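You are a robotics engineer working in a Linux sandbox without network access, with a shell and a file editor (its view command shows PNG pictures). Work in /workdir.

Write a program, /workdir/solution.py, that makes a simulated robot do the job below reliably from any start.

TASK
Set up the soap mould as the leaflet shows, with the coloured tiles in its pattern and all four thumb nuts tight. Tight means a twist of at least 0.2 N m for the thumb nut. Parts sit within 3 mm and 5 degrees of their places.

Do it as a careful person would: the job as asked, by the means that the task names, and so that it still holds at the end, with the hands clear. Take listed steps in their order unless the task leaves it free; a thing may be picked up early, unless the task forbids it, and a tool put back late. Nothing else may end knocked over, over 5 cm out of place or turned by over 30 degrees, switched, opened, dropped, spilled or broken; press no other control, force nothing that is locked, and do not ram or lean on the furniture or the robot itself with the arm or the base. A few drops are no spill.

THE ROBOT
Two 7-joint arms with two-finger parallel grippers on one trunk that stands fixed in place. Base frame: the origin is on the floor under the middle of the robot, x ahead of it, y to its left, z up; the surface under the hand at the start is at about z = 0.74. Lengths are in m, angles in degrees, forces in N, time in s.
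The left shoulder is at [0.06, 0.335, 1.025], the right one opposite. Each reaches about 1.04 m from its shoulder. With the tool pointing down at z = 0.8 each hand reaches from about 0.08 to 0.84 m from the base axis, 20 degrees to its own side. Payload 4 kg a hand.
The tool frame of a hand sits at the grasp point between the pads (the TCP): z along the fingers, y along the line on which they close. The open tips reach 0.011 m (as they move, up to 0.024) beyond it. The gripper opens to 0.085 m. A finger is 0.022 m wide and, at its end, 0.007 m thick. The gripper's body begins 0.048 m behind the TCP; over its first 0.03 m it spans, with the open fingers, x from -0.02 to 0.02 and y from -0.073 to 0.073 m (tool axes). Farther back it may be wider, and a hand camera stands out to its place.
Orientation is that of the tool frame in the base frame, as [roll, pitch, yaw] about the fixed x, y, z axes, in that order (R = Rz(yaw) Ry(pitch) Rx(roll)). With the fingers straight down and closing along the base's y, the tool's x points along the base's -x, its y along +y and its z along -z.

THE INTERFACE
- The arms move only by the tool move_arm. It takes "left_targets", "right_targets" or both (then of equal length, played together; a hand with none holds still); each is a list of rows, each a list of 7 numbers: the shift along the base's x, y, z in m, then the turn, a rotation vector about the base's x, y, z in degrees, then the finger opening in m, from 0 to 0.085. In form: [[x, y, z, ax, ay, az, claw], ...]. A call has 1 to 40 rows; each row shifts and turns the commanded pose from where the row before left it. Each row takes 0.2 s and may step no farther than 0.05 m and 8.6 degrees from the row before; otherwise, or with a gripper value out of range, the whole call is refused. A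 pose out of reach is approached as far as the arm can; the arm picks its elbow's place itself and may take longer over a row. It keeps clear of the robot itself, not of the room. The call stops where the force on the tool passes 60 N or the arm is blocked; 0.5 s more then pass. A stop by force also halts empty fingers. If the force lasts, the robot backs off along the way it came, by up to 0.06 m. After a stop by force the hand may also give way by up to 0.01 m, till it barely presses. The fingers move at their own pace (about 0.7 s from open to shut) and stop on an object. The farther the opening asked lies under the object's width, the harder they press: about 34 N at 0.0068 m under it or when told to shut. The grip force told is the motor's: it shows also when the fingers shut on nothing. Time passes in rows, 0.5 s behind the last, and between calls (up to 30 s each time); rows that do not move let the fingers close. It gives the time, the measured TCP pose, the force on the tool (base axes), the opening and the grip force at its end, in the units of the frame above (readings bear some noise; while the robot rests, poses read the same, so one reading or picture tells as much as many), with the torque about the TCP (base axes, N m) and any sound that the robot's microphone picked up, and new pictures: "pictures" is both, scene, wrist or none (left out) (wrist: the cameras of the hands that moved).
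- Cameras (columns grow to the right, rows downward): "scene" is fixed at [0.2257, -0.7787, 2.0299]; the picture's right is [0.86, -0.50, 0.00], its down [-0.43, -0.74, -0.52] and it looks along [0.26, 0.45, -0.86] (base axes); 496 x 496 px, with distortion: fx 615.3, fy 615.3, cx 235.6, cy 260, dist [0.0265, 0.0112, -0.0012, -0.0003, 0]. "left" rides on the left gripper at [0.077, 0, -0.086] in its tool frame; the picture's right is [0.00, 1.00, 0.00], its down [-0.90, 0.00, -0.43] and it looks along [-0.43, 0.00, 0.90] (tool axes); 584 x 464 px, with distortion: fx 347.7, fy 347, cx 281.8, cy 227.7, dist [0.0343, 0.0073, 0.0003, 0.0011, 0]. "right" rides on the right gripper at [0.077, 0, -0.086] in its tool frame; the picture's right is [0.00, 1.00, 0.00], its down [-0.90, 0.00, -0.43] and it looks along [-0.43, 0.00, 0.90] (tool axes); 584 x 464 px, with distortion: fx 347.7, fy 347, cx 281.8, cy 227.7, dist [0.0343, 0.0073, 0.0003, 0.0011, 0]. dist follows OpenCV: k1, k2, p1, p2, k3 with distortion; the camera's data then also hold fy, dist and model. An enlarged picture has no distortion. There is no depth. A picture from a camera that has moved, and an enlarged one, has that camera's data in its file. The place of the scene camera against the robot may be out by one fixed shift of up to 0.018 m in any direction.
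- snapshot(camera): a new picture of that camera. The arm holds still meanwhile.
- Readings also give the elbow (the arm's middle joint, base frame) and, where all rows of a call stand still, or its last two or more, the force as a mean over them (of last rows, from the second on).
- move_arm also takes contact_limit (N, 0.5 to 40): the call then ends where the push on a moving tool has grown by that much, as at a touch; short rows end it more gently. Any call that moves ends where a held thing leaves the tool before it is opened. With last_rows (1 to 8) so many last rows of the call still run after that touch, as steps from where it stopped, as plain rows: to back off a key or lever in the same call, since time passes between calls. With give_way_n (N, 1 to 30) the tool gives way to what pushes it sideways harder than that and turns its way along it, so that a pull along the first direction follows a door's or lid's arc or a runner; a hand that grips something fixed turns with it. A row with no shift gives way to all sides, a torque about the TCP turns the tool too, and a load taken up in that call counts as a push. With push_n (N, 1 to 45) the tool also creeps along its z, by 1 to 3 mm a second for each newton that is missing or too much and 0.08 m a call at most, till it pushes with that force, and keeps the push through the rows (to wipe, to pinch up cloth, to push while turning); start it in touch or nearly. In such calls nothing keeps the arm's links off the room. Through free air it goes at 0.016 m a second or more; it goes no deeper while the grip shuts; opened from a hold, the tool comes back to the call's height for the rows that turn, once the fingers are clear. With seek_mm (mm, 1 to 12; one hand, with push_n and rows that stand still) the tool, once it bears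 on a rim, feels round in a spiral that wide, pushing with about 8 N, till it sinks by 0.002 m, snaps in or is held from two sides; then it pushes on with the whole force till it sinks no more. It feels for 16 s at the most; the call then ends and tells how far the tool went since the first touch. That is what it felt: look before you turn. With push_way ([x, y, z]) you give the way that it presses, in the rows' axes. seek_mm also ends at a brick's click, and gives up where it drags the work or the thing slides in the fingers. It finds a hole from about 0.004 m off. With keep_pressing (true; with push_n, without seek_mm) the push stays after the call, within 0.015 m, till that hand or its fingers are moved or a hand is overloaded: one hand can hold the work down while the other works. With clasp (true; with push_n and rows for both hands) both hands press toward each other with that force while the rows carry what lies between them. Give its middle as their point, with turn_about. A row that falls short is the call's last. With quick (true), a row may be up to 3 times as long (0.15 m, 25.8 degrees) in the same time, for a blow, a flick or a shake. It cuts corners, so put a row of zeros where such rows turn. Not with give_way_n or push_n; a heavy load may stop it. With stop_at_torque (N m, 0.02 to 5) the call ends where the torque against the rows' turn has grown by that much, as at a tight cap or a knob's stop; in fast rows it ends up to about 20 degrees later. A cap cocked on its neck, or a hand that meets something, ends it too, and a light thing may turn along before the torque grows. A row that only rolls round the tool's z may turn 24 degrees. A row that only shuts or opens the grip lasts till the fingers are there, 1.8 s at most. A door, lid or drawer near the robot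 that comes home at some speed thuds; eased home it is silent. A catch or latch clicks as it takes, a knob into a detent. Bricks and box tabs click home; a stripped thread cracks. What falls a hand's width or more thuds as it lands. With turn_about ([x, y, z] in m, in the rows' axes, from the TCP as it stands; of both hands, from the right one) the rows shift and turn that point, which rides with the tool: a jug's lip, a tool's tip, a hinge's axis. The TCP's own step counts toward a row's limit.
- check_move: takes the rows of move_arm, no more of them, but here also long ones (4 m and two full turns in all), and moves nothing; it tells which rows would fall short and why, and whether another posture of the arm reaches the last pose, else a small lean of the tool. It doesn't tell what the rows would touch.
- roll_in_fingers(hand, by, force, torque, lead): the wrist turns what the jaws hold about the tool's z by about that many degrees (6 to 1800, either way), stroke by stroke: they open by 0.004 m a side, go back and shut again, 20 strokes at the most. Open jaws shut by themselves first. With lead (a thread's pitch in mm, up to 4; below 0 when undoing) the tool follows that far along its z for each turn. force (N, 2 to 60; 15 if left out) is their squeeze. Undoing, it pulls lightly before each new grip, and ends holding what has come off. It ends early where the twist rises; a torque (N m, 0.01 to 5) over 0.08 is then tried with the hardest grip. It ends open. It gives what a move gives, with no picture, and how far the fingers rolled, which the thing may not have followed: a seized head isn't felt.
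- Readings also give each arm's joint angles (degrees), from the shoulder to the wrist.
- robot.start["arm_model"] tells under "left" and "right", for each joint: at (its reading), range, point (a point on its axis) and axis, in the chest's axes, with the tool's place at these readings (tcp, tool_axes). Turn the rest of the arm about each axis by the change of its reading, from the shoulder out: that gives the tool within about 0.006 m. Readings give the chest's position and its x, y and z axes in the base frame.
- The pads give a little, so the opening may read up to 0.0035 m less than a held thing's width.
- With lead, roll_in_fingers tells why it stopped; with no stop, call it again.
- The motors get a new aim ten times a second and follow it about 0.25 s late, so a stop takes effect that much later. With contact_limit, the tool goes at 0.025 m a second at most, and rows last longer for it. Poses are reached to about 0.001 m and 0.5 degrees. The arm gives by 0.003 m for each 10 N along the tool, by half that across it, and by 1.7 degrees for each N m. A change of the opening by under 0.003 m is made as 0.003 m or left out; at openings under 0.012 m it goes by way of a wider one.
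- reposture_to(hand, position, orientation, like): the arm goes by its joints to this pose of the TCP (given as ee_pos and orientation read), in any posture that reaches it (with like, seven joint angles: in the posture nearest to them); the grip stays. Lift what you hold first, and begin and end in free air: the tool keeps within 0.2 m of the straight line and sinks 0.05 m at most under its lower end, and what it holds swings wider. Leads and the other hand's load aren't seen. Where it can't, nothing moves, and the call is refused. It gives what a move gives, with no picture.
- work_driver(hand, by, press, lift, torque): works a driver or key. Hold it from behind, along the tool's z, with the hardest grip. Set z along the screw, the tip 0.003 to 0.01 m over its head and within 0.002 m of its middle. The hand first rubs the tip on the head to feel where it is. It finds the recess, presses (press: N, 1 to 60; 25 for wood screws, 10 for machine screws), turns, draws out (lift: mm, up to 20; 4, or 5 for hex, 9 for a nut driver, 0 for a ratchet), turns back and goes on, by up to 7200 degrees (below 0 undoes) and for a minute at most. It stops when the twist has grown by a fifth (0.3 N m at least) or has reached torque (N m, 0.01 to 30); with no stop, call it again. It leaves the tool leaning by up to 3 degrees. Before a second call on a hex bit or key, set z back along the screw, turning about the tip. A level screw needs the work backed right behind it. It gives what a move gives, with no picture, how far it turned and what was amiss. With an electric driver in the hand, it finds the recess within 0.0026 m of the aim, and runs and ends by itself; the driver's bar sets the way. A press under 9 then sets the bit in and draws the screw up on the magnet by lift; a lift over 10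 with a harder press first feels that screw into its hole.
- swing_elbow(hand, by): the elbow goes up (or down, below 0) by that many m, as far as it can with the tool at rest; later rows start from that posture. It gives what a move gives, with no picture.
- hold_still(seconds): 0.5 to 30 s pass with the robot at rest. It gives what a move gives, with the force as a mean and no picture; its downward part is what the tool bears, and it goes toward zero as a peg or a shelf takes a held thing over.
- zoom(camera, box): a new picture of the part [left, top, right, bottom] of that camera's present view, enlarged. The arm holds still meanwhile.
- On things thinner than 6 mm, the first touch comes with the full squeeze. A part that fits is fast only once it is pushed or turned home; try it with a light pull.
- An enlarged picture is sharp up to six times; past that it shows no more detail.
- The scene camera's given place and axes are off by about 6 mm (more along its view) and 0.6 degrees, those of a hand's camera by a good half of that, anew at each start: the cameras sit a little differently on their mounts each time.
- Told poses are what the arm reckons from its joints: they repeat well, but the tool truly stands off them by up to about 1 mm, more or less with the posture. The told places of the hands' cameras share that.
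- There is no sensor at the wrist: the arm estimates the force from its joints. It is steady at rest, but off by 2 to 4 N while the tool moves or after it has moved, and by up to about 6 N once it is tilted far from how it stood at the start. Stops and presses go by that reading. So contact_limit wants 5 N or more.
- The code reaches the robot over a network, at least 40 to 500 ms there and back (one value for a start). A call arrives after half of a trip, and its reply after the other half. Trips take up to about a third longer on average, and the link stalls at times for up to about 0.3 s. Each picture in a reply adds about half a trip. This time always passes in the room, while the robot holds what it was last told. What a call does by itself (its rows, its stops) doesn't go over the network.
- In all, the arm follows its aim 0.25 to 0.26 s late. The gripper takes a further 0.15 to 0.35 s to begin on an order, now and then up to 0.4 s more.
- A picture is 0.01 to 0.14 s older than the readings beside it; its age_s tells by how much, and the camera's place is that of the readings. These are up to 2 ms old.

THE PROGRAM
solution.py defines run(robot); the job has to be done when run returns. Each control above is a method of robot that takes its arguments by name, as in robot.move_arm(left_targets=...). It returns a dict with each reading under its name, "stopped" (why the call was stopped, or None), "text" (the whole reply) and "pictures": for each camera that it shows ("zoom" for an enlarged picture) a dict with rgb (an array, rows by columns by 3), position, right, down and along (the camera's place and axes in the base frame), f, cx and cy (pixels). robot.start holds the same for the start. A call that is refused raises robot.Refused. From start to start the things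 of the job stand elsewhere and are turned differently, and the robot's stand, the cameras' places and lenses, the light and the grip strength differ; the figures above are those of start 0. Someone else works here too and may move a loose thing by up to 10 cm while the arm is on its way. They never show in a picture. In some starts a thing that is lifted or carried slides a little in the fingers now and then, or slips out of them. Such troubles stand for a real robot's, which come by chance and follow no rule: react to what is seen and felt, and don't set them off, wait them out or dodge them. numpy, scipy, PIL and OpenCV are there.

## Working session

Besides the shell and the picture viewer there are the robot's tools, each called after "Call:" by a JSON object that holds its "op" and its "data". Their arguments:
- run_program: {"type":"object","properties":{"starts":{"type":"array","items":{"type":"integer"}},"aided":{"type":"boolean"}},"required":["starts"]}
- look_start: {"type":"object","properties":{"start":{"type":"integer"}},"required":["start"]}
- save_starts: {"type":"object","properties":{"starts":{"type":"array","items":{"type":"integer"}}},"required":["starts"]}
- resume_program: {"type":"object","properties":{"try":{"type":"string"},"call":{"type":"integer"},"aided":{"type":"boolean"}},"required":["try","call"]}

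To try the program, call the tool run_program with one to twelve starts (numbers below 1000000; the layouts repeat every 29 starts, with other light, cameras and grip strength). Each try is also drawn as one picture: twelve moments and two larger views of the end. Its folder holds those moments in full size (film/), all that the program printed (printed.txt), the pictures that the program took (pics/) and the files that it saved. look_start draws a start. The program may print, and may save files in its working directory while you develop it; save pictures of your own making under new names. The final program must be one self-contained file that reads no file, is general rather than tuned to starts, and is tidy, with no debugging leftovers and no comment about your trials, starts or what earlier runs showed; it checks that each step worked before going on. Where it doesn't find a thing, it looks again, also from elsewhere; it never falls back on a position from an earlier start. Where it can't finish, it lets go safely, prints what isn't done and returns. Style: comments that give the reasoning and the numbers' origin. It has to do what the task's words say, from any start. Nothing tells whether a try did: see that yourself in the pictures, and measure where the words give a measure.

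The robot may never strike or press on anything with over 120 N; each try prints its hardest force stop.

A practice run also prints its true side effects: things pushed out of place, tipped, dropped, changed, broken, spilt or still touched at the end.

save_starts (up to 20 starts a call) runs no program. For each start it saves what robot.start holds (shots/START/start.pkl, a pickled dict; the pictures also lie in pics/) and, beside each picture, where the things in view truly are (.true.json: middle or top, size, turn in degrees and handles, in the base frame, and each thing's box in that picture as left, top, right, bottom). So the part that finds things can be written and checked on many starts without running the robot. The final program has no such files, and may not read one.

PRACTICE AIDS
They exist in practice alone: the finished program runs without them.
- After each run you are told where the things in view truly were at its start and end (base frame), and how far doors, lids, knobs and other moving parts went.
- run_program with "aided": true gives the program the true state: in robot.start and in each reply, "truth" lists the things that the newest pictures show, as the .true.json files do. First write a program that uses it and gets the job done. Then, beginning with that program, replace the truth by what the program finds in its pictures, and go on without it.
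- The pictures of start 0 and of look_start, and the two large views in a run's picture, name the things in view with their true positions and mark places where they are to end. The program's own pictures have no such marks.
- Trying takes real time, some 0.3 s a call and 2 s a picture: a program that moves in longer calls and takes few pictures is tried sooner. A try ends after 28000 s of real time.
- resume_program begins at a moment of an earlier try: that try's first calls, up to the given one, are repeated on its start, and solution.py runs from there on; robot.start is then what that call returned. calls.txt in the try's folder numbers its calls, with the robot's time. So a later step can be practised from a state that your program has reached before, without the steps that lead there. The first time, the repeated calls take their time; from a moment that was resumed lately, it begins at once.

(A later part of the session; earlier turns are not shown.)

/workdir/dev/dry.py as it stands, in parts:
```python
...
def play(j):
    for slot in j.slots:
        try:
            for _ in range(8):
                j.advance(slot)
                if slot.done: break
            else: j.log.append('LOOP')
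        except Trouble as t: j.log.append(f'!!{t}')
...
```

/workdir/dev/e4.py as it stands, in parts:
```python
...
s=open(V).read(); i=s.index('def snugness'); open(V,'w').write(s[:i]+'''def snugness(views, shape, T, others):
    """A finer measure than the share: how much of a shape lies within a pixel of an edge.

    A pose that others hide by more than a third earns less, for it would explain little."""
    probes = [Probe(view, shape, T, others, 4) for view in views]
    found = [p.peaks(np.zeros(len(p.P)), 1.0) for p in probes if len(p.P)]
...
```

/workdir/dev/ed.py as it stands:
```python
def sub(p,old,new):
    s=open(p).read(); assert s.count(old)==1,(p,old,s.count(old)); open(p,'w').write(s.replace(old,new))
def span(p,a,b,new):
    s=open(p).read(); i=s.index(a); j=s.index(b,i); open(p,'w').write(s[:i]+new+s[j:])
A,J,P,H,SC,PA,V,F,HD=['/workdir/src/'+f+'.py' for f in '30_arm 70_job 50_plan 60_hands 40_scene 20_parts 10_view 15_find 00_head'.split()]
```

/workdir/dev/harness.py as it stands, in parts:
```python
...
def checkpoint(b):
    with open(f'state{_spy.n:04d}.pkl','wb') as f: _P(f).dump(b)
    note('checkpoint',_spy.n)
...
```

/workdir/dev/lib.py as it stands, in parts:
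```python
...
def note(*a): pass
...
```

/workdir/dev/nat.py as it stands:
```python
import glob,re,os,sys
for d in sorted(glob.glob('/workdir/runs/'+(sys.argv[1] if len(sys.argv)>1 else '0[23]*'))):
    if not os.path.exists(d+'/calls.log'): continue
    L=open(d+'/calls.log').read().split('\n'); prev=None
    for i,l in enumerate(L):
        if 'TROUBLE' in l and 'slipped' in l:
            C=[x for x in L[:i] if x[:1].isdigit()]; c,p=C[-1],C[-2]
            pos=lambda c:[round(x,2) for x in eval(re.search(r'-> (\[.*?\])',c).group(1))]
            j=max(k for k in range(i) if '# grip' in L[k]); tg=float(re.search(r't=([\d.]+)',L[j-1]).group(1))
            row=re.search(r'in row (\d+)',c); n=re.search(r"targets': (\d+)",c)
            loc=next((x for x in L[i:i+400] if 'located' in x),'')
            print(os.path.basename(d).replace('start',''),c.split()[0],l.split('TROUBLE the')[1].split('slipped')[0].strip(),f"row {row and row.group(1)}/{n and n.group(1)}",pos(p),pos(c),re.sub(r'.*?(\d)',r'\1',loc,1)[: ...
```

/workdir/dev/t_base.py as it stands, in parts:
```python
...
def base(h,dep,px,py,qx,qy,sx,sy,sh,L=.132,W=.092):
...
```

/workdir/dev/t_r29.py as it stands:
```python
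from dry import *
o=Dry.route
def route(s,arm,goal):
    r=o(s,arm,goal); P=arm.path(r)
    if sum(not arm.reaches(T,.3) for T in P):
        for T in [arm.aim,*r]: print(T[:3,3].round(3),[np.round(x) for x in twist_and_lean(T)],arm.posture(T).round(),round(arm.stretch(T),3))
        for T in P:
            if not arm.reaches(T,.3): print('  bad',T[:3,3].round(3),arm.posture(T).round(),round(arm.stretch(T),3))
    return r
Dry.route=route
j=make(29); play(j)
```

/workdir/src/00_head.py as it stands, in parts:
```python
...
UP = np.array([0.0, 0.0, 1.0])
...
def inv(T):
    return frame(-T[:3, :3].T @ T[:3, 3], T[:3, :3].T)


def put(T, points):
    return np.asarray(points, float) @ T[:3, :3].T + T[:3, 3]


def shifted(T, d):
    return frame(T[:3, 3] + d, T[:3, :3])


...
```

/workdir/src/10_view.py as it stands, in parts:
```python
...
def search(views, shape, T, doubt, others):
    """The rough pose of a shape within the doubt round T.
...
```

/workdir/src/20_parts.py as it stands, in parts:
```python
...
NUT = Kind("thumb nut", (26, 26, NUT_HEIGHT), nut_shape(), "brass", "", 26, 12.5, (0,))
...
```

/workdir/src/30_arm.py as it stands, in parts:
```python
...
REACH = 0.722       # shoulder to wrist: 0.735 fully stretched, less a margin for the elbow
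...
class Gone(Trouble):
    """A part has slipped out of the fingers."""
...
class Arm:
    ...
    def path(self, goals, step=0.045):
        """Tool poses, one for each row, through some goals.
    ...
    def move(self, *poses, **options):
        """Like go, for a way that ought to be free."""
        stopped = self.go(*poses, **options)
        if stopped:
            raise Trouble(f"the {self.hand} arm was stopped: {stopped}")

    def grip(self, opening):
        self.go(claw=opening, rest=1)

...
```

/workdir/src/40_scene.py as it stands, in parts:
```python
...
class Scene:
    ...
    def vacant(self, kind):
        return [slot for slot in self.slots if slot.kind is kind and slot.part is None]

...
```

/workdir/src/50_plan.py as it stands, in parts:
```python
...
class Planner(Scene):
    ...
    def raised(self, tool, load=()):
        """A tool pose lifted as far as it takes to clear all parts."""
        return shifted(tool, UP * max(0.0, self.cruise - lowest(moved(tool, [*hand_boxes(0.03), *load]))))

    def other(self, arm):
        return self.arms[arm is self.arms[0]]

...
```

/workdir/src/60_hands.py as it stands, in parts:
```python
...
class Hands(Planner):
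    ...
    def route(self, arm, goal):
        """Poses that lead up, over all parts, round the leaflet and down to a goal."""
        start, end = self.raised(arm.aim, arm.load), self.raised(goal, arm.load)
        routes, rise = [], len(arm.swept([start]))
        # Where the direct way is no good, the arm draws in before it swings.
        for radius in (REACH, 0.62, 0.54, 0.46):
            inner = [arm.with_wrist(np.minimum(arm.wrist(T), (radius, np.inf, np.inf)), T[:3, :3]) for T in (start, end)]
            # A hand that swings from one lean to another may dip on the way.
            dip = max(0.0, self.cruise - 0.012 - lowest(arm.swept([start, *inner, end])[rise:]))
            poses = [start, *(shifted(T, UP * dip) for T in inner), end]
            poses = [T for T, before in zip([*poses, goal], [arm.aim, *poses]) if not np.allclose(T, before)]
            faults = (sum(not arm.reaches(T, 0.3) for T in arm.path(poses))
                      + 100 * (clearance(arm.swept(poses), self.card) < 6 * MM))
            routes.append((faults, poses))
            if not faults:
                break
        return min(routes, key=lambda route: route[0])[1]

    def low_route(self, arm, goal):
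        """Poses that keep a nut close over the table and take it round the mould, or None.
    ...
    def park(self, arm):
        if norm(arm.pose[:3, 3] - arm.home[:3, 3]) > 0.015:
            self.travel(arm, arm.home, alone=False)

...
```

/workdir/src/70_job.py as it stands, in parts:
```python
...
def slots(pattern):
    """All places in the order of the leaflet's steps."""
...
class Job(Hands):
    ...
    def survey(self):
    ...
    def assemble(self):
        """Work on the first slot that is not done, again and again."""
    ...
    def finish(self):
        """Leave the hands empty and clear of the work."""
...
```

```bash
cd /workdir/dev && python - <<'EOF'
from ed import *
sub(H,'''        # Where the direct way is no good, the arm draws in before it swings.
        for radius in (REACH, 0.62, 0.54, 0.46):''','''        # Where the direct way is no good, the arm draws in or goes higher before it swings.
        for extra, radius in itertools.product((0, 0.12), (REACH, 0.62, 0.54, 0.46)):''')
sub(H,'shifted(T, UP * dip)','shifted(T, UP * (dip + extra))')
EOF
OMP_NUM_THREADS=1 python t_r29.py | wc -l
cat > main10.py <<'EOF'


class Enough(Exception):
    pass


class Dropper(Job):
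    def hover(self, arm, seat, height, aside=0.0):
        slot = self.slots.index(next(s for s in self.slots if not s.done))
        if self.plan[slot]:
            part, k = arm.part, self.plan[slot].pop()
            self.park(self.other(arm))
            arm.aim = arm.pose
            goal = self.raised(self.base.pose @ seat @ inv(arm.held), arm.load)
            poses = arm.path(self.low_route(arm, goal) or self.route(arm, goal))
            n = min(max(1, int(k * len(poses))), len(poses))
            arm.move(*poses[:max(0, n - 6)])
            rows = []
            for i, to in list(enumerate(poses))[max(0, n - 6):n + 2]:
                spin = Rotation.from_matrix(to[:3, :3] @ arm.aim[:3, :3].T).as_rotvec(degrees=True)
                rows.append([*(to[:3, 3] - arm.aim[:3, 3]), *spin, 0 if i < n - 2 else arm.way.width + 0.008])
                arm.aim = to
            arm.part, arm.claw = None, arm.way.width + 0.008
            arm.play(rows)
            arm.grip(0.0)
            part.pose, part.state = arm.pose @ arm.held, "fallen"
            note("===== DROP", part, k, part.middle, put(inv(self.base.pose), part.middle) * 1e3)
            self.slots[slot].troubles = 0
            raise Gone("dropped")
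        super().hover(arm, seat, height, aside)

    def tighten(self, slot):
        slot.done = True

    def pick(self, *a):
        checkpoint(self)
        super().pick(*a)

    def audit(self):
        checkpoint(self)
        super().audit()

    def find_again(self, part):
        checkpoint(self)
        try:
            return super().find_again(part)
        except Trouble:
            self.lost += 1
            if self.lost > 1 or part.kind is NUT and len(self.vacant(NUT)) == 1:
                raise Enough
            raise


def run(robot):
    import io, sys
    job = Dropper(robot)
    rng = np.random.default_rng(int(np.asarray(robot.start["pictures"]["left"]["rgb"]).sum()))
    some = lambda p: [rng.uniform(0, 0.3) if rng.uniform() < 0.4 else rng.uniform(0.3, 1.1)] * (rng.uniform() < p)
    job.plan = [some(p) for p in [0.05] * 8 + [0.3] * 2 + [0.6] * 2 + [0.6] * 4] + [[rng.uniform(0.75, 1.1), rng.uniform(0, 0.9)][int(rng.uniform() < 0.5):] for _ in range(4)]
    job.lost = 0
    out = "done"
    with contextlib.redirect_stdout(io.StringIO()):
        try:
            job.survey()
            job.assemble()
        except (Trouble, Enough) as trouble:
            out = f"Given up: {trouble!r}."
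        finally:
            job.finish()
    print(out)
EOF
./mk dev/main10.py
```

```text
0
```

Call:
{"op": "run_program", "data": {"starts": [140,141,146,147,148,150,152,153,154,155,156,157]}}

```text
start 140: the program ran to its end; ended at 1718 s after 725 calls; force stops 0; side effects: none; picture: runs/034_start140/film.png
truly, at the start (base frame, m): soap mould base middle [0.539, 0.104, 0.772], turned -173.0 degrees; mould tile middle [0.784, -0.03, 0.749], turned 149.0 degrees; mould tile middle [0.483, -0.275, 0.749], turned 16.0 degrees; mould tile middle [0.712, -0.351, 0.749], turned -66.0 degrees; mould tile middle [0.502, -0.181, 0.749], turned 19.0 degrees; mould tile middle [0.426, -0.072, 0.749], turned -89.0 degrees; mould tile middle [0.71, -0.101, 0.749], turned 91.0 degrees; mould tile middle [0.494, -0.097, 0.749], turned 176.0 degrees; mould tile middle [0.556, -0.424, 0.749], turned -137.0 degrees; grooved side middle [0.47, 0.402, 0.76], turned -89.0 degrees; grooved side middle [0.405, 0.372, 0.76], turned 84.0 degrees; end board middle [0.714, 0.532, 0.76], turned -86.0 degrees; end board middle [0.747, 0.207, 0.76], turned 135.0 degrees; short divider middle [0.648, 0.401, 0.768], turned -5.0 degrees; short divider middle [0.644, 0.359, 0.768], turned -5.0 degrees; short divider middle [0.641, 0.317, 0.768], turned -5.0 degrees
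truly, at the end (base frame, m): soap mould base middle [0.539, 0.104, 0.772], turned -173.0 degrees; mould tile middle [0.467, 0.126, 0.761], turned -173.0 degrees; mould tile middle [0.512, 0.132, 0.761], turned -173.0 degrees; grooved side middle [0.53, 0.174, 0.775], turned -173.0 degrees; grooved side middle [0.548, 0.034, 0.775], turned -173.0 degrees; end board middle [0.634, 0.117, 0.775], turned -173.0 degrees; end board middle [0.444, 0.091, 0.775], turned 7.0 degrees; short divider middle [0.494, 0.099, 0.775], turned -83.0 degrees; long divider middle [0.54, 0.105, 0.775], turned -173.0 degrees; thumb nut middle [0.718, -0.186, 0.747], turned 94.0 degrees; thumb nut middle [0.843, 0.119, 0.75], turned 34.0 degrees; thumb nut middle [0.8, -0.137, 0.747], turned -151.0 degrees; thumb nut middle [0.701, -0.249, 0.747], turned 66.0 degrees; slotted holder middle [0.622, 0.403, 0.75], turned -95.0 degrees
Given up: Trouble('the thumb nut at (-110, -72) mm on the base could not be fitted').

start 141: the program ran to its end; ended at 1229 s after 528 calls; force stops 0; side effects: none; picture: runs/034_start141/film.png
truly, at the start (base frame, m): soap mould base middle [0.649, 0.073, 0.772], turned -90.0 degrees; mould tile middle [0.494, 0.02, 0.749], turned -112.0 degrees; mould tile middle [0.686, -0.14, 0.749], turned -146.0 degrees; mould tile middle [0.505, -0.421, 0.749], turned -157.0 degrees; mould tile middle [0.425, 0.125, 0.749], turned 47.0 degrees; mould tile middle [0.503, -0.075, 0.749], turned -65.0 degrees; mould tile middle [0.764, -0.315, 0.749], turned 67.0 degrees; mould tile middle [0.444, -0.231, 0.749], turned 154.0 degrees; mould tile middle [0.662, -0.218, 0.749], turned -76.0 degrees; grooved side middle [0.486, 0.403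, 0.76], turned -61.0 degrees; grooved side middle [0.389, 0.334, 0.76], turned 88.0 degrees; end board middle [0.503, 0.138, 0.76], turned -11.0 degrees; end board middle [0.666, 0.503, 0.76], turned -82.0 degrees; short divider middle [0.705, 0.378, 0.768], turned 10.0 degrees; short divider middle [0.712, 0.337, 0.768], turned 10.0 degrees; short divider middle [0.719, 0.295, 0.768], turned 10.0 degrees
truly, at the end (base frame, m): soap mould base middle [0.649, 0.073, 0.772], turned -90.0 degrees; mould tile middle [0.679, 0.142, 0.761], turned -90.0 degrees; mould tile middle [0.618, 0.05, 0.761], turned -89.0 degrees; mould tile middle [0.68, 0.051, 0.761], turned -90.0 degrees; mould tile middle [0.68, 0.004, 0.761], turned 90.0 degrees; mould tile middle [0.618, 0.142, 0.761], turned -90.0 degrees; mould tile middle [0.618, 0.096, 0.761], turned 90.0 degrees; mould tile middle [0.679, 0.096, 0.761], turned -90.0 degrees; mould tile middle [0.618, 0.005, 0.761], turned -90.0 degrees; grooved side middle [0.578, 0.073, 0.775], turned 90.0 degrees; grooved side middle [0.719, 0.074, 0.775], turned -90.0 degrees; end board middle [0.649, 0.169, 0.775], turned 90.0 degrees; end board middle [0.65, -0.023, 0.775], turned -90.0 degrees; short divider middle [0.695, 0.234, 0.742], turned 7.0 degrees; short divider middle [0.648, 0.119, 0.775], turned 0.0 degrees; short divider middle [0.649, 0.073, 0.775], turned 0.0 degrees
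Given up: Trouble('the short divider at (46, 0) mm on the base could not be fitted').

start 146: the program ran to its end; ended at 835 s after 444 calls; force stops 0; side effects: none; picture: runs/034_start146/film.png
truly, at the start (base frame, m): soap mould base middle [0.683, -0.061, 0.772], turned 88.0 degrees; mould tile middle [0.698, -0.347, 0.749], turned 177.0 degrees; mould tile middle [0.44, -0.438, 0.749], turned 31.0 degrees; mould tile middle [0.843, -0.461, 0.749], turned 12.0 degrees; mould tile middle [0.52, -0.277, 0.749], turned -31.0 degrees; mould tile middle [0.55, -0.468, 0.749], turned 4.0 degrees; mould tile middle [0.542, -0.155, 0.749], turned 3.0 degrees; mould tile middle [0.419, -0.277, 0.749], turned -135.0 degrees; mould tile middle [0.431, -0.197, 0.749], turned -83.0 degrees; grooved side middle [0.494, 0.074, 0.76], turned 90.0 degrees; grooved side middle [0.423, 0.156, 0.76], turned 102.0 degrees; end board middle [0.62, 0.453, 0.76], turned 132.0 degrees; end board middle [0.481, 0.422, 0.76], turned 159.0 degrees; short divider middle [0.647, 0.24, 0.768], turned 3.0 degrees; short divider middle [0.649, 0.199, 0.768], turned 3.0 degrees; short divider middle [0.652, 0.157, 0.768], turned 3.0 degrees
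truly, at the end (base frame, m): soap mould base middle [0.683, -0.061, 0.772], turned 88.0 degrees; mould tile middle [0.649, -0.129, 0.761], turned 88.0 degrees; mould tile middle [0.714, -0.04, 0.761], turned 88.0 degrees; mould tile middle [0.653, -0.038, 0.761], turned 88.0 degrees; mould tile middle [0.711, -0.131, 0.761], turned -92.0 degrees; mould tile middle [0.655, 0.008, 0.761], turned 88.0 degrees; mould tile middle [0.712, -0.085, 0.761], turned 88.0 degrees; mould tile middle [0.651, -0.084, 0.761], turned -92.0 degrees; mould tile middle [0.716, 0.006, 0.761], turned -92.0 degrees; grooved side middle [0.517, 0.071, 0.75], turned 89.0 degrees; grooved side middle [0.48, -0.118, 0.76], turned -60.0 degrees; end board middle [0.62, 0.453, 0.76], turned 132.0 degrees; end board middle [0.481, 0.422, 0.76], turned 159.0 degrees; short divider middle [0.647, 0.241, 0.768], turned 3.0 degrees; short divider middle [0.649, 0.199, 0.768], turned 3.0 degrees; short divider middle [0.652, 0.157, 0.768], turned 3.0 degrees
Given up: Trouble('the grooved side at (0, 70) mm on the base could not be fitted').

start 147: the program ran to its end; ended at 2329 s after 1058 calls; force stops 0; side effects: none; picture: runs/034_start147/film.png
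truly, at the start (base frame, m): soap mould base middle [0.633, -0.021, 0.772], turned 90.0 degrees; mould tile middle [0.385, -0.065, 0.749], turned 13.0 degrees; mould tile middle [0.472, -0.288, 0.749], turned 71.0 degrees; mould tile middle [0.636, -0.305, 0.749], turned -53.0 degrees; mould tile middle [0.737, -0.413, 0.749], turned 75.0 degrees; mould tile middle [0.501, -0.41, 0.749], turned -100.0 degrees; mould tile middle [0.375, -0.385, 0.749], turned -167.0 degrees; mould tile middle [0.61, -0.512, 0.749], turned -112.0 degrees; mould tile middle [0.603, -0.423, 0.749], turned -31.0 degrees; grooved side middle [0.438, 0.279, 0.76], turned -89.0 degrees; grooved side middle [0.375, 0.303, 0.76], turned 92.0 degrees; end board middle [0.507, 0.465, 0.76], turned -82.0 degrees; end board middle [0.719, 0.207, 0.76], turned -178.0 degrees; short divider middle [0.593, 0.258, 0.768], turned 1.0 degrees; short divider middle [0.594, 0.216, 0.768], turned 1.0 degrees; short divider middle [0.595, 0.174, 0.768], turned 1.0 degrees
truly, at the end (base frame, m): soap mould base middle [0.633, -0.021, 0.772], turned 90.0 degrees; mould tile middle [0.665, 0.003, 0.761], turned 90.0 degrees; mould tile middle [0.603, 0.002, 0.761], turned -90.0 degrees; mould tile middle [0.603, 0.048, 0.761], turned 89.0 degrees; grooved side middle [0.704, -0.021, 0.775], turned -90.0 degrees; grooved side middle [0.563, -0.02, 0.775], turned 90.0 degrees; end board middle [0.634, 0.075, 0.775], turned -90.0 degrees; short divider middle [0.379, -0.06, 0.742], turned -90.0 degrees; short divider middle [0.633, 0.026, 0.775], turned 0.0 degrees; short divider middle [0.633, -0.02, 0.775], turned 180.0 degrees; long divider middle [0.459, -0.099, 0.76], turned -120.0 degrees; thumb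 nut middle [0.679, -0.089, 0.781], turned 111.0 degrees; thumb nut middle [0.561, 0.09, 0.808], turned -17.0 degrees; thumb nut middle [0.706, 0.089, 0.808], turned -130.0 degrees; slotted holder middle [0.56, 0.262, 0.75], turned -89.0 degrees
Given up: Trouble('the short divider at (46, 0) mm on the base could not be fitted').

start 148: the program ran to its end; ended at 2744 s after 1120 calls; force stops 0; side effects: sm nut0 on the floor; sm nut1 on the floor; picture: runs/034_start148/film.png
truly, at the start (base frame, m): soap mould base middle [0.537, 0.015, 0.772], turned 3.0 degrees; mould tile middle [0.474, -0.292, 0.749], turned 134.0 degrees; mould tile middle [0.559, -0.304, 0.749], turned -10.0 degrees; mould tile middle [0.774, -0.478, 0.749], turned 75.0 degrees; mould tile middle [0.743, -0.249, 0.749], turned 71.0 degrees; mould tile middle [0.483, -0.436, 0.749], turned -172.0 degrees; mould tile middle [0.659, -0.297, 0.749], turned 124.0 degrees; mould tile middle [0.582, -0.449, 0.749], turned 42.0 degrees; mould tile middle [0.624, -0.131, 0.749], turned -57.0 degrees; grooved side middle [0.497, 0.264, 0.76], turned -88.0 degrees; grooved side middle [0.439, 0.295, 0.76], turned 89.0 degrees; end board middle [0.536, 0.336, 0.76], turned 178.0 degrees; end board middle [0.756, -0.095, 0.76], turned 175.0 degrees; short divider middle [0.686, 0.255, 0.768], turned -15.0 degrees; short divider middle [0.675, 0.215, 0.768], turned -15.0 degrees; short divider middle [0.664, 0.174, 0.768], turned -15.0 degrees
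truly, at the end (base frame, m): soap mould base middle [0.537, 0.015, 0.772], turned 3.0 degrees; mould tile middle [0.608, -0.012, 0.761], turned -177.0 degrees; mould tile middle [0.512, 0.046, 0.761], turned 4.0 degrees; mould tile middle [0.559, 0.048, 0.761], turned -177.0 degrees; mould tile middle [0.605, 0.05, 0.761], turned -177.0 degrees; mould tile middle [0.47, -0.02, 0.761], turned 4.0 degrees; mould tile middle [0.516, -0.016, 0.761], turned -177.0 degrees; mould tile middle [0.562, -0.014, 0.761], turned -177.0 degrees; mould tile middle [0.466, 0.042, 0.761], turned -177.0 degrees; grooved side middle [0.533, 0.086, 0.775], turned 3.0 degrees; grooved side middle [0.541, -0.055, 0.775], turned -177.0 degrees; end board middle [0.632, 0.02, 0.775], turned -177.0 degrees; end board middle [0.441, 0.01, 0.775], turned -177.0 degrees; short divider middle [0.49, 0.012, 0.775], turned 93.0 degrees; short divider middle [0.537, 0.015, 0.775], turned 93.0 degrees; short divider middle [0.583, 0.018, 0.775], turned -87.0 degrees
Given up: Enough().

start 150: the program ran to its end; ended at 2996 s after 1277 calls; force stops 0; side effects: none; picture: runs/034_start150/film.png
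truly, at the start (base frame, m): soap mould base middle [0.544, 0.057, 0.772], turned 176.0 degrees; mould tile middle [0.563, -0.106, 0.749], turned -91.0 degrees; mould tile middle [0.528, -0.218, 0.749], turned -130.0 degrees; mould tile middle [0.587, -0.314, 0.749], turned 156.0 degrees; mould tile middle [0.481, 0.242, 0.749], turned 64.0 degrees; mould tile middle [0.738, -0.16, 0.749], turned 78.0 degrees; mould tile middle [0.442, -0.102, 0.749], turned 158.0 degrees; mould tile middle [0.439, -0.286, 0.749], turned -166.0 degrees; mould tile middle [0.418, -0.412, 0.749], turned -58.0 degrees; grooved side middle [0.547, 0.406, 0.76], turned -92.0 degrees; grooved side middle [0.423, 0.436, 0.76], turned 81.0 degrees; end board middle [0.586, 0.56, 0.76], turned -80.0 degrees; end board middle [0.704, 0.357, 0.768], turned -85.0 degrees; short divider middle [0.708, 0.315, 0.768], turned 5.0 degrees; short divider middle [0.712, 0.274, 0.768], turned 5.0 degrees; short divider middle [0.716, 0.232, 0.768], turned 5.0 degrees
truly, at the end (base frame, m): soap mould base middle [0.544, 0.057, 0.772], turned 176.0 degrees; mould tile middle [0.478, 0.094, 0.761], turned -4.0 degrees; mould tile middle [0.523, 0.09, 0.761], turned -4.0 degrees; mould tile middle [0.569, 0.087, 0.761], turned 176.0 degrees; mould tile middle [0.473, 0.031, 0.761], turned -4.0 degrees; mould tile middle [0.615, 0.083, 0.761], turned 176.0 degrees; mould tile middle [0.518, 0.028, 0.761], turned 176.0 degrees; mould tile middle [0.564, 0.024, 0.761], turned -4.0 degrees; mould tile middle [0.61, 0.022, 0.761], turned -4.0 degrees; grooved side middle [0.539, -0.013, 0.775], turned 176.0 degrees; grooved side middle [0.549, 0.128, 0.775], turned -4.0 degrees; end board middle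 [0.64, 0.05, 0.775], turned 176.0 degrees; end board middle [0.449, 0.064, 0.775], turned 176.0 degrees; short divider middle [0.59, 0.054, 0.775], turned 86.0 degrees; short divider middle [0.498, 0.061, 0.775], turned 86.0 degrees; short divider middle [0.544, 0.058, 0.775], turned -94.0 degrees
Given up: Trouble('the long divider at (0, 0) mm on the base could not be fitted').

start 152: the program ran to its end; ended at 2744 s after 1151 calls; force stops 0; side effects: none; picture: runs/034_start152/film.png
truly, at the start (base frame, m): soap mould base middle [0.54, -0.05, 0.772], turned -90.0 degrees; mould tile middle [0.769, -0.323, 0.749], turned -179.0 degrees; mould tile middle [0.705, -0.112, 0.749], turned 168.0 degrees; mould tile middle [0.784, -0.461, 0.749], turned -30.0 degrees; mould tile middle [0.398, -0.238, 0.749], turned -57.0 degrees; mould tile middle [0.56, -0.262, 0.749], turned 32.0 degrees; mould tile middle [0.366, 0.002, 0.749], turned -16.0 degrees; mould tile middle [0.392, -0.549, 0.749], turned 168.0 degrees; mould tile middle [0.515, -0.598, 0.749], turned 96.0 degrees; grooved side middle [0.499, 0.304, 0.76], turned -93.0 degrees; grooved side middle [0.363, 0.185, 0.76], turned 84.0 degrees; end board middle [0.57, 0.45, 0.76], turned 88.0 degrees; end board middle [0.67, 0.286, 0.768], turned -88.0 degrees; short divider middle [0.671, 0.244, 0.768], turned 2.0 degrees; short divider middle [0.672, 0.202, 0.768], turned 2.0 degrees; short divider middle [0.674, 0.16, 0.768], turned 2.0 degrees
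truly, at the end (base frame, m): soap mould base middle [0.54, -0.05, 0.772], turned -90.0 degrees; mould tile middle [0.509, 0.019, 0.761], turned -90.0 degrees; mould tile middle [0.509, -0.027, 0.761], turned -90.0 degrees; mould tile middle [0.509, -0.074, 0.761], turned -90.0 degrees; mould tile middle [0.509, -0.12, 0.761], turned 90.0 degrees; grooved side middle [0.611, -0.05, 0.775], turned -90.0 degrees; grooved side middle [0.47, -0.051, 0.775], turned 90.0 degrees; end board middle [0.541, -0.146, 0.775], turned 90.0 degrees; end board middle [0.541, 0.045, 0.775], turned -90.0 degrees; short divider middle [0.541, -0.097, 0.775], turned 0.0 degrees; short divider middle [0.541, -0.051, 0.775], turned 0.0 degrees; short divider middle [0.541, -0.005, 0.775], turned 0.0 degrees; long divider middle [0.541, -0.051, 0.775], turned 90.0 degrees; thumb nut middle [0.435, -0.107, 0.747], turned -65.0 degrees; thumb nut middle [0.468, -0.16, 0.808], turned -77.0 degrees; thumb nut middle [0.613, 0.06, 0.808], turned -69.0 degrees
Given up: Trouble('the thumb nut at (110, 72) mm on the base could not be fitted').

start 153: the program ran to its end; ended at 2198 s after 893 calls; force stops 0; side effects: sm nut0 on the floor; picture: runs/034_start153/film.png
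truly, at the start (base frame, m): soap mould base middle [0.491, 0.14, 0.772], turned 6.0 degrees; mould tile middle [0.666, -0.362, 0.749], turned -131.0 degrees; mould tile middle [0.701, -0.11, 0.749], turned 67.0 degrees; mould tile middle [0.483, -0.187, 0.749], turned 113.0 degrees; mould tile middle [0.696, 0.158, 0.749], turned 114.0 degrees; mould tile middle [0.469, -0.352, 0.749], turned -13.0 degrees; mould tile middle [0.7, 0.039, 0.749], turned -70.0 degrees; mould tile middle [0.672, -0.202, 0.749], turned -32.0 degrees; mould tile middle [0.532, -0.112, 0.749], turned -66.0 degrees; grooved side middle [0.446, 0.515, 0.76], turned 90.0 degrees; grooved side middle [0.395, 0.437, 0.76], turned -87.0 degrees; end board middle [0.547, 0.554, 0.76], turned 80.0 degrees; end board middle [0.611, 0.42, 0.768], turned -91.0 degrees; short divider middle [0.61, 0.378, 0.768], turned -1.0 degrees; short divider middle [0.609, 0.336, 0.768], turned -1.0 degrees; short divider middle [0.608, 0.294, 0.768], turned -1.0 degrees
truly, at the end (base frame, m): soap mould base middle [0.491, 0.139, 0.772], turned 6.0 degrees; mould tile middle [0.563, 0.115, 0.761], turned 6.0 degrees; mould tile middle [0.517, 0.11, 0.761], turned -174.0 degrees; mould tile middle [0.511, 0.172, 0.761], turned -174.0 degrees; mould tile middle [0.557, 0.177, 0.761], turned 6.0 degrees; mould tile middle [0.425, 0.101, 0.761], turned 6.0 degrees; mould tile middle [0.471, 0.106, 0.761], turned -174.0 degrees; mould tile middle [0.465, 0.167, 0.761], turned 6.0 degrees; mould tile middle [0.419, 0.163, 0.761], turned 6.0 degrees; grooved side middle [0.497, 0.069, 0.775], turned -174.0 degrees; grooved side middle [0.483, 0.209, 0.775], turned 6.0 degrees; end board middle [0.395,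 0.129, 0.775], turned 6.0 degrees; end board middle [0.586, 0.148, 0.775], turned 6.0 degrees; short divider middle [0.536, 0.143, 0.775], turned -84.0 degrees; short divider middle [0.444, 0.134, 0.775], turned 96.0 degrees; short divider middle [0.49, 0.138, 0.775], turned -84.0 degrees
Given up: Enough().

start 154: the program ran to its end; ended at 2449 s after 986 calls; force stops 0; side effects: none; picture: runs/034_start154/film.png
truly, at the start (base frame, m): soap mould base middle [0.689, -0.042, 0.772], turned 10.0 degrees; mould tile middle [0.638, -0.596, 0.749], turned 10.0 degrees; mould tile middle [0.797, -0.552, 0.749], turned 98.0 degrees; mould tile middle [0.786, -0.244, 0.749], turned 25.0 degrees; mould tile middle [0.476, -0.039, 0.749], turned 126.0 degrees; mould tile middle [0.703, -0.332, 0.749], turned 47.0 degrees; mould tile middle [0.477, -0.456, 0.749], turned 30.0 degrees; mould tile middle [0.467, -0.127, 0.749], turned -50.0 degrees; mould tile middle [0.481, -0.27, 0.749], turned -139.0 degrees; grooved side middle [0.526, 0.248, 0.76], turned -89.0 degrees; grooved side middle [0.455, 0.229, 0.76], turned 95.0 degrees; end board middle [0.776, 0.369, 0.76], turned 50.0 degrees; end board middle [0.599, 0.102, 0.76], turned 91.0 degrees; short divider middle [0.689, 0.261, 0.768], turned -1.0 degrees; short divider middle [0.688, 0.219, 0.768], turned -1.0 degrees; short divider middle [0.687, 0.177, 0.768], turned -1.0 degrees
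truly, at the end (base frame, m): soap mould base middle [0.592, -0.043, 0.772], turned 10.0 degrees; mould tile middle [0.655, 0.0, 0.761], turned 10.0 degrees; mould tile middle [0.621, -0.069, 0.761], turned 10.0 degrees; mould tile middle [0.666, -0.061, 0.761], turned -170.0 degrees; grooved side middle [0.581, 0.026, 0.775], turned 10.0 degrees; grooved side middle [0.605, -0.112, 0.775], turned -170.0 degrees; end board middle [0.499, -0.059, 0.775], turned 10.0 degrees; end board middle [0.687, -0.027, 0.775], turned 10.0 degrees; short divider middle [0.547, -0.051, 0.775], turned 100.0 degrees; short divider middle [0.638, -0.035, 0.775], turned -80.0 degrees; short divider middle [0.592, -0.043, 0.775], turned -80.0 degrees; long divider middle [0.593, -0.043, 0.775], turned 10.0 degrees; thumb nut middle [0.688, 0.047, 0.808], turned -73.0 degrees; thumb nut middle [0.713, -0.095, 0.808], turned 136.0 degrees; thumb nut middle [0.496, -0.133, 0.808], turned 171.0 degrees; thumb nut middle [0.471, 0.01, 0.808], turned 113.0 degrees
done

start 155: the program ran to its end; ended at 2053 s after 942 calls; force stops 0; side effects: none; picture: runs/034_start155/film.png
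truly, at the start (base frame, m): soap mould base middle [0.565, 0.099, 0.772], turned 9.0 degrees; mould tile middle [0.595, -0.36, 0.749], turned -46.0 degrees; mould tile middle [0.38, 0.008, 0.749], turned 2.0 degrees; mould tile middle [0.601, -0.484, 0.749], turned 43.0 degrees; mould tile middle [0.415, -0.228, 0.749], turned -97.0 degrees; mould tile middle [0.385, -0.074, 0.749], turned 157.0 degrees; mould tile middle [0.593, -0.12, 0.749], turned -134.0 degrees; mould tile middle [0.674, -0.06, 0.749], turned 99.0 degrees; mould tile middle [0.47, -0.133, 0.749], turned 17.0 degrees; grooved side middle [0.44, 0.37, 0.76], turned -90.0 degrees; grooved side middle [0.377, 0.364, 0.76], turned -97.0 degrees; end board middle [0.647, 0.537, 0.764], turned -13.0 degrees; end board middle [0.593, 0.429, 0.768], turned -71.0 degrees; short divider middle [0.607, 0.389, 0.768], turned 19.0 degrees; short divider middle [0.62, 0.349, 0.768], turned 19.0 degrees; short divider middle [0.634, 0.31, 0.768], turned 19.0 degrees
truly, at the end (base frame, m): soap mould base middle [0.565, 0.099, 0.772], turned 9.0 degrees; mould tile middle [0.638, 0.08, 0.761], turned 9.0 degrees; mould tile middle [0.538, 0.127, 0.761], turned 9.0 degrees; mould tile middle [0.548, 0.065, 0.761], turned -171.0 degrees; mould tile middle [0.502, 0.058, 0.761], turned 9.0 degrees; mould tile middle [0.629, 0.141, 0.761], turned -171.0 degrees; mould tile middle [0.583, 0.134, 0.761], turned -171.0 degrees; mould tile middle [0.593, 0.072, 0.761], turned -171.0 degrees; mould tile middle [0.492, 0.12, 0.761], turned 9.0 degrees; grooved side middle [0.577, 0.03, 0.775], turned -171.0 degrees; grooved side middle [0.555, 0.169, 0.775], turned 9.0 degrees; end board middle [0.66, 0.115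, 0.775], turned -171.0 degrees; end board middle [0.471, 0.084, 0.775], turned -171.0 degrees; short divider middle [0.52, 0.092, 0.775], turned 99.0 degrees; short divider middle [0.611, 0.107, 0.775], turned -81.0 degrees; short divider middle [0.565, 0.1, 0.775], turned -81.0 degrees
Given up: Trouble('the thumb nut at (110, -72) mm on the base could not be fitted').

start 156: the program ran to its end; ended at 2402 s after 1093 calls; force stops 0; side effects: sm nut2 on the floor; picture: runs/034_start156/film.png
truly, at the start (base frame, m): soap mould base middle [0.59, -0.05, 0.772], turned -90.0 degrees; mould tile middle [0.428, -0.101, 0.749], turned -115.0 degrees; mould tile middle [0.441, -0.187, 0.749], turned 105.0 degrees; mould tile middle [0.75, -0.356, 0.749], turned -34.0 degrees; mould tile middle [0.741, -0.112, 0.749], turned -14.0 degrees; mould tile middle [0.543, -0.29, 0.749], turned -13.0 degrees; mould tile middle [0.737, 0.024, 0.749], turned -79.0 degrees; mould tile middle [0.651, -0.281, 0.749], turned 150.0 degrees; mould tile middle [0.436, -0.298, 0.749], turned -152.0 degrees; grooved side middle [0.51, 0.281, 0.76], turned -92.0 degrees; grooved side middle [0.43, 0.255, 0.76], turned 103.0 degrees; end board middle [0.771, 0.374, 0.76], turned -159.0 degrees; end board middle [0.66, 0.398, 0.766], turned -15.0 degrees; short divider middle [0.658, 0.264, 0.768], turned -1.0 degrees; short divider middle [0.658, 0.222, 0.768], turned -1.0 degrees; short divider middle [0.657, 0.18, 0.768], turned -1.0 degrees
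truly, at the end (base frame, m): soap mould base middle [0.59, -0.05, 0.772], turned -90.0 degrees; mould tile middle [0.559, -0.119, 0.761], turned -90.0 degrees; mould tile middle [0.621, -0.027, 0.761], turned 90.0 degrees; mould tile middle [0.62, -0.073, 0.761], turned -90.0 degrees; mould tile middle [0.558, 0.019, 0.761], turned -90.0 degrees; mould tile middle [0.621, -0.12, 0.761], turned -90.0 degrees; mould tile middle [0.558, -0.027, 0.761], turned -90.0 degrees; mould tile middle [0.559, -0.073, 0.761], turned 90.0 degrees; mould tile middle [0.621, 0.019, 0.761], turned -90.0 degrees; grooved side middle [0.519, -0.05, 0.775], turned 90.0 degrees; grooved side middle [0.66, -0.05, 0.775], turned -90.0 degrees; end board middle [0.591, -0.145, 0.775], turned -90.0 degrees; end board middle [0.589, 0.046, 0.775], turned -90.0 degrees; short divider middle [0.59, -0.003, 0.775], turned 0.0 degrees; short divider middle [0.59, -0.095, 0.775], turned -180.0 degrees; short divider middle [0.59, -0.049, 0.775], turned 0.0 degrees
done

start 157: the program ran to its end; ended at 1661 s after 785 calls; force stops 0; side effects: none; picture: runs/034_start157/film.png
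truly, at the start (base frame, m): soap mould base middle [0.533, 0.065, 0.772], turned -96.0 degrees; mould tile middle [0.612, -0.357, 0.749], turned -76.0 degrees; mould tile middle [0.359, -0.088, 0.749], turned 92.0 degrees; mould tile middle [0.44, -0.126, 0.749], turned -177.0 degrees; mould tile middle [0.615, -0.26, 0.749], turned 15.0 degrees; mould tile middle [0.364, -0.191, 0.749], turned 27.0 degrees; mould tile middle [0.709, 0.138, 0.749], turned -168.0 degrees; mould tile middle [0.466, -0.216, 0.749], turned 149.0 degrees; mould tile middle [0.519, -0.312, 0.749], turned -36.0 degrees; grooved side middle [0.482, 0.366, 0.76], turned -91.0 degrees; grooved side middle [0.375, 0.381, 0.76], turned 105.0 degrees; end board middle [0.652, 0.456, 0.768], turned -92.0 degrees; end board middle [0.46, 0.552, 0.76], turned -89.0 degrees; short divider middle [0.65, 0.371, 0.768], turned -2.0 degrees; short divider middle [0.649, 0.329, 0.768], turned -2.0 degrees; short divider middle [0.648, 0.287, 0.768], turned -2.0 degrees
truly, at the end (base frame, m): soap mould base middle [0.532, 0.065, 0.772], turned -96.0 degrees; mould tile middle [0.493, 0.0, 0.761], turned -96.0 degrees; mould tile middle [0.499, 0.046, 0.761], turned 83.0 degrees; mould tile middle [0.505, 0.091, 0.761], turned -97.0 degrees; mould tile middle [0.555, -0.007, 0.761], turned 84.0 degrees; mould tile middle [0.509, 0.137, 0.761], turned 83.0 degrees; mould tile middle [0.561, 0.038, 0.761], turned -97.0 degrees; mould tile middle [0.566, 0.085, 0.761], turned 83.0 degrees; mould tile middle [0.571, 0.13, 0.761], turned -97.0 degrees; grooved side middle [0.603, 0.057, 0.775], turned -97.0 degrees; grooved side middle [0.462, 0.073, 0.775], turned 83.0 degrees; end board middle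 [0.543, 0.16, 0.775], turned -97.0 degrees; end board middle [0.522, -0.031, 0.775], turned -96.0 degrees; short divider middle [0.532, 0.065, 0.775], turned -7.0 degrees; short divider middle [0.527, 0.019, 0.775], turned -7.0 degrees; short divider middle [0.538, 0.11, 0.775], turned -7.0 degrees
done
```

```bash
cd /workdir; ls runs | grep 034 | wc -l; du -sh runs/034* | tail -2
```

```text
12
209M	runs/034_start156
162M	runs/034_start157
```

```bash
cd /workdir/dev; cat > dr.py <<'EOF'
import glob,re,os,sys,collections
pat,what=sys.argv[1:3]
for d in sorted(glob.glob('/workdir/runs/'+pat)):
    L=open(d+'/calls.log').read().split('\n'); n=0; ev=[]
    for l in L:
        if l[:1].isdigit(): n=int(l.split()[0])
        elif 'DROP' in l or 'slipped' in l: ev.append([n,l,[],[]])
        elif ev and 'located' in l: ev[-1][2].append(l)
        elif ev and 'TROUBLE' in l and 'dropped' not in l: ev[-1][3].append(' '.join(l.split()[-3:]))
    for n,l,loc,tr in ev:
        if re.search(what,l):
            a=[eval(x) for x in re.findall(r'\[.*?\]',l)]
            g=[x for x in loc if float(re.search(r' (-?\d[\d.]*)',x).group(1))>1.9]
            b=[eval(x) for x in re.findall(r'\[.*?\]',g[min(1,len(g)-1)])] if g else None
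            print(d[-3:],n,l.split('DROP')[-1].split()[0][:5],'at',a and [round(x) for x in a[1]],a and a[0][:2],'->',b and b[0],b and round(b[1][2],1),dict(collections.Counter(tr)) or '')
EOF
python dr.py '034*' thumb | tr -d "',"
```

```text
140 585 thumb at [-143 0 79] [0.68 0.12] -> [0.84 0.12 0.75] 0.8 {it is needed: 9}
147 670 thumb at [78 -177 24] [0.46 -0.1] -> [0.43 -0.15 0.74] 1.0 
147 725 thumb at [-160 -87 96] [0.55 0.14] -> [0.51 0.1 0.75] -1.0 
147 817 thumb at [273 -73 23] [0.56 -0.29] -> [0.58 -0.3 0.74] 1.0 
147 882 thumb at [91 55 110] [0.69 -0.11] -> [0.67 -0.09 0.78] 0.5 {it is needed: 9}
148 883 thumb at [69 164 31] [0.48 -0.15] -> [0.48 -0.15 0.74] 1.0 
148 917 thumb at [-110 -73 95] [0.64 0.1] -> [0.48 -0.14 0.74] 1.0 {to be seen: 1}
148 1036 thumb at [-124 151 60] [0.67 -0.13] -> [0.62 -0.19 0.75] 0.0 
148 1074 thumb at [-109 72 102] [0.65 -0.05] -> None None 
150 900 thumb at [-134 -4 79] [0.68 0.05] -> [0.76 0.01 0.75] -1.0 
150 976 thumb at [-110 -74 95] [0.66 0.12] -> [0.75 0.16 0.75] -0.0 
150 1106 thumb at [-111 73 103] [0.65 -0.02] -> [0.61 -0.15 0.75] -1.0 
150 1180 thumb at [107 -59 99] [0.44 0.13] -> [0.44 0.09 0.76] 0.6 
152 654 thumb at [-200 -72 39] [0.61 -0.25] -> [0.63 -0.28 0.75] 0.0 
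152 688 thumb at [-133 -77 96] [0.62 -0.18] -> [0.67 -0.28 0.74] 1.0 
152 733 thumb at [-224 -112 56] [0.65 -0.28] -> [0.68 -0.28 0.74] 1.0 
152 822 thumb at [174 65 39] [0.48 0.12] -> [0.46 0.11 0.74] 0.8 {between the fingers: 1}
152 932 thumb at [-69 127 55] [0.41 -0.12] -> [0.43 -0.1 0.75] -1.0 {between the fingers: 9}
153 602 thumb at [-111 -361 24] [0.42 -0.23] -> [0.41 -0.27 0.74] 1.0 
153 654 thumb at [180 85 48] [0.66 0.24] -> [0.67 0.18 0.74] 1.0 
153 689 thumb at [-114 96 95] [0.37 0.22] -> [0.36 0.27 0.74] 1.0 
153 738 thumb at [95 -403 23] [0.63 -0.25] -> [0.64 -0.29 0.75] -1.0 
153 775 thumb at [110 -73 102] [0.61 0.08] -> [0.62 0.03 0.74] 1.0 
153 838 thumb at [8 -88 141] [0.51 0.05] -> [0.49 0.17 0.81] -0.3 
154 649 thumb at [55 -118 71] [0.52 0.06] -> [0.48 0.06 0.74] 1.0 
154 704 thumb at [-31 351 28] [0.68 -0.38] -> [0.68 -0.38 0.74] 0.8 
154 738 thumb at [-110 72 103] [0.71 -0.09] -> [0.75 -0.17 0.74] 1.0 
154 824 thumb at [130 -8 80] [0.46 -0.06] -> [0.45 -0.15 0.75] -1.0 
154 924 thumb at [109 45 107] [0.49 -0.1] -> [0.44 -0.11 0.75] -1.0 
154 969 thumb at [110 72 103] [0.5 -0.13] -> [0.5 -0.13 0.8] 1.0 
155 663 thumb at [-143 -236 24] [0.46 -0.16] -> [0.43 -0.23 0.74] 1.0 
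155 717 thumb at [-101 -328 23] [0.51 -0.24] -> [0.5 -0.3 0.74] 1.0 
155 805 thumb at [110 -73 97] [0.69 0.04] -> [0.77 -0.09 0.74] 0.8 {it is needed: 9}
156 551 thumb at [299 -49 24] [0.54 -0.35] -> [0.55 -0.38 0.75] -0.0 
156 585 thumb at [-110 -73 96] [0.52 0.06] -> [0.49 0.07 0.75] -1.0 
156 674 thumb at [8 -120 78] [0.47 -0.06] -> [0.45 -0.1 0.74] 0.8 
156 749 thumb at [-156 81 95] [0.67 0.11] -> [0.64 0.13 0.74] 1.0 {between the fingers: 1}
156 840 thumb at [100 -50 100] [0.54 -0.15] -> [0.52 -0.22 0.74] 1.0 {to be seen: 1}
156 970 thumb at [175 46 39] [0.64 -0.22] -> [0.62 -0.28 0.75] -1.0 
156 1002 # at [] [] -> [0.81 -0.26 0.75] 0.0 
157 543 thumb at [-396 -43 24] [0.53 -0.33] -> [0.49 -0.38 0.74] 1.0 
157 594 thumb at [-197 -17 22] [0.53 -0.13] -> [0.53 -0.13 0.74] 1.0 
157 647 thumb at [42 119 79] [0.42 0.12] -> [0.39 0.08 0.74] 1.0 
157 696 thumb at [-143 -23 95] [0.54 -0.08] -> [0.59 -0.14 0.74] 1.0 
157 731 thumb at [115 95 95] [0.45 0.19] -> [0.39 0.23 0.75] -1.0 
```

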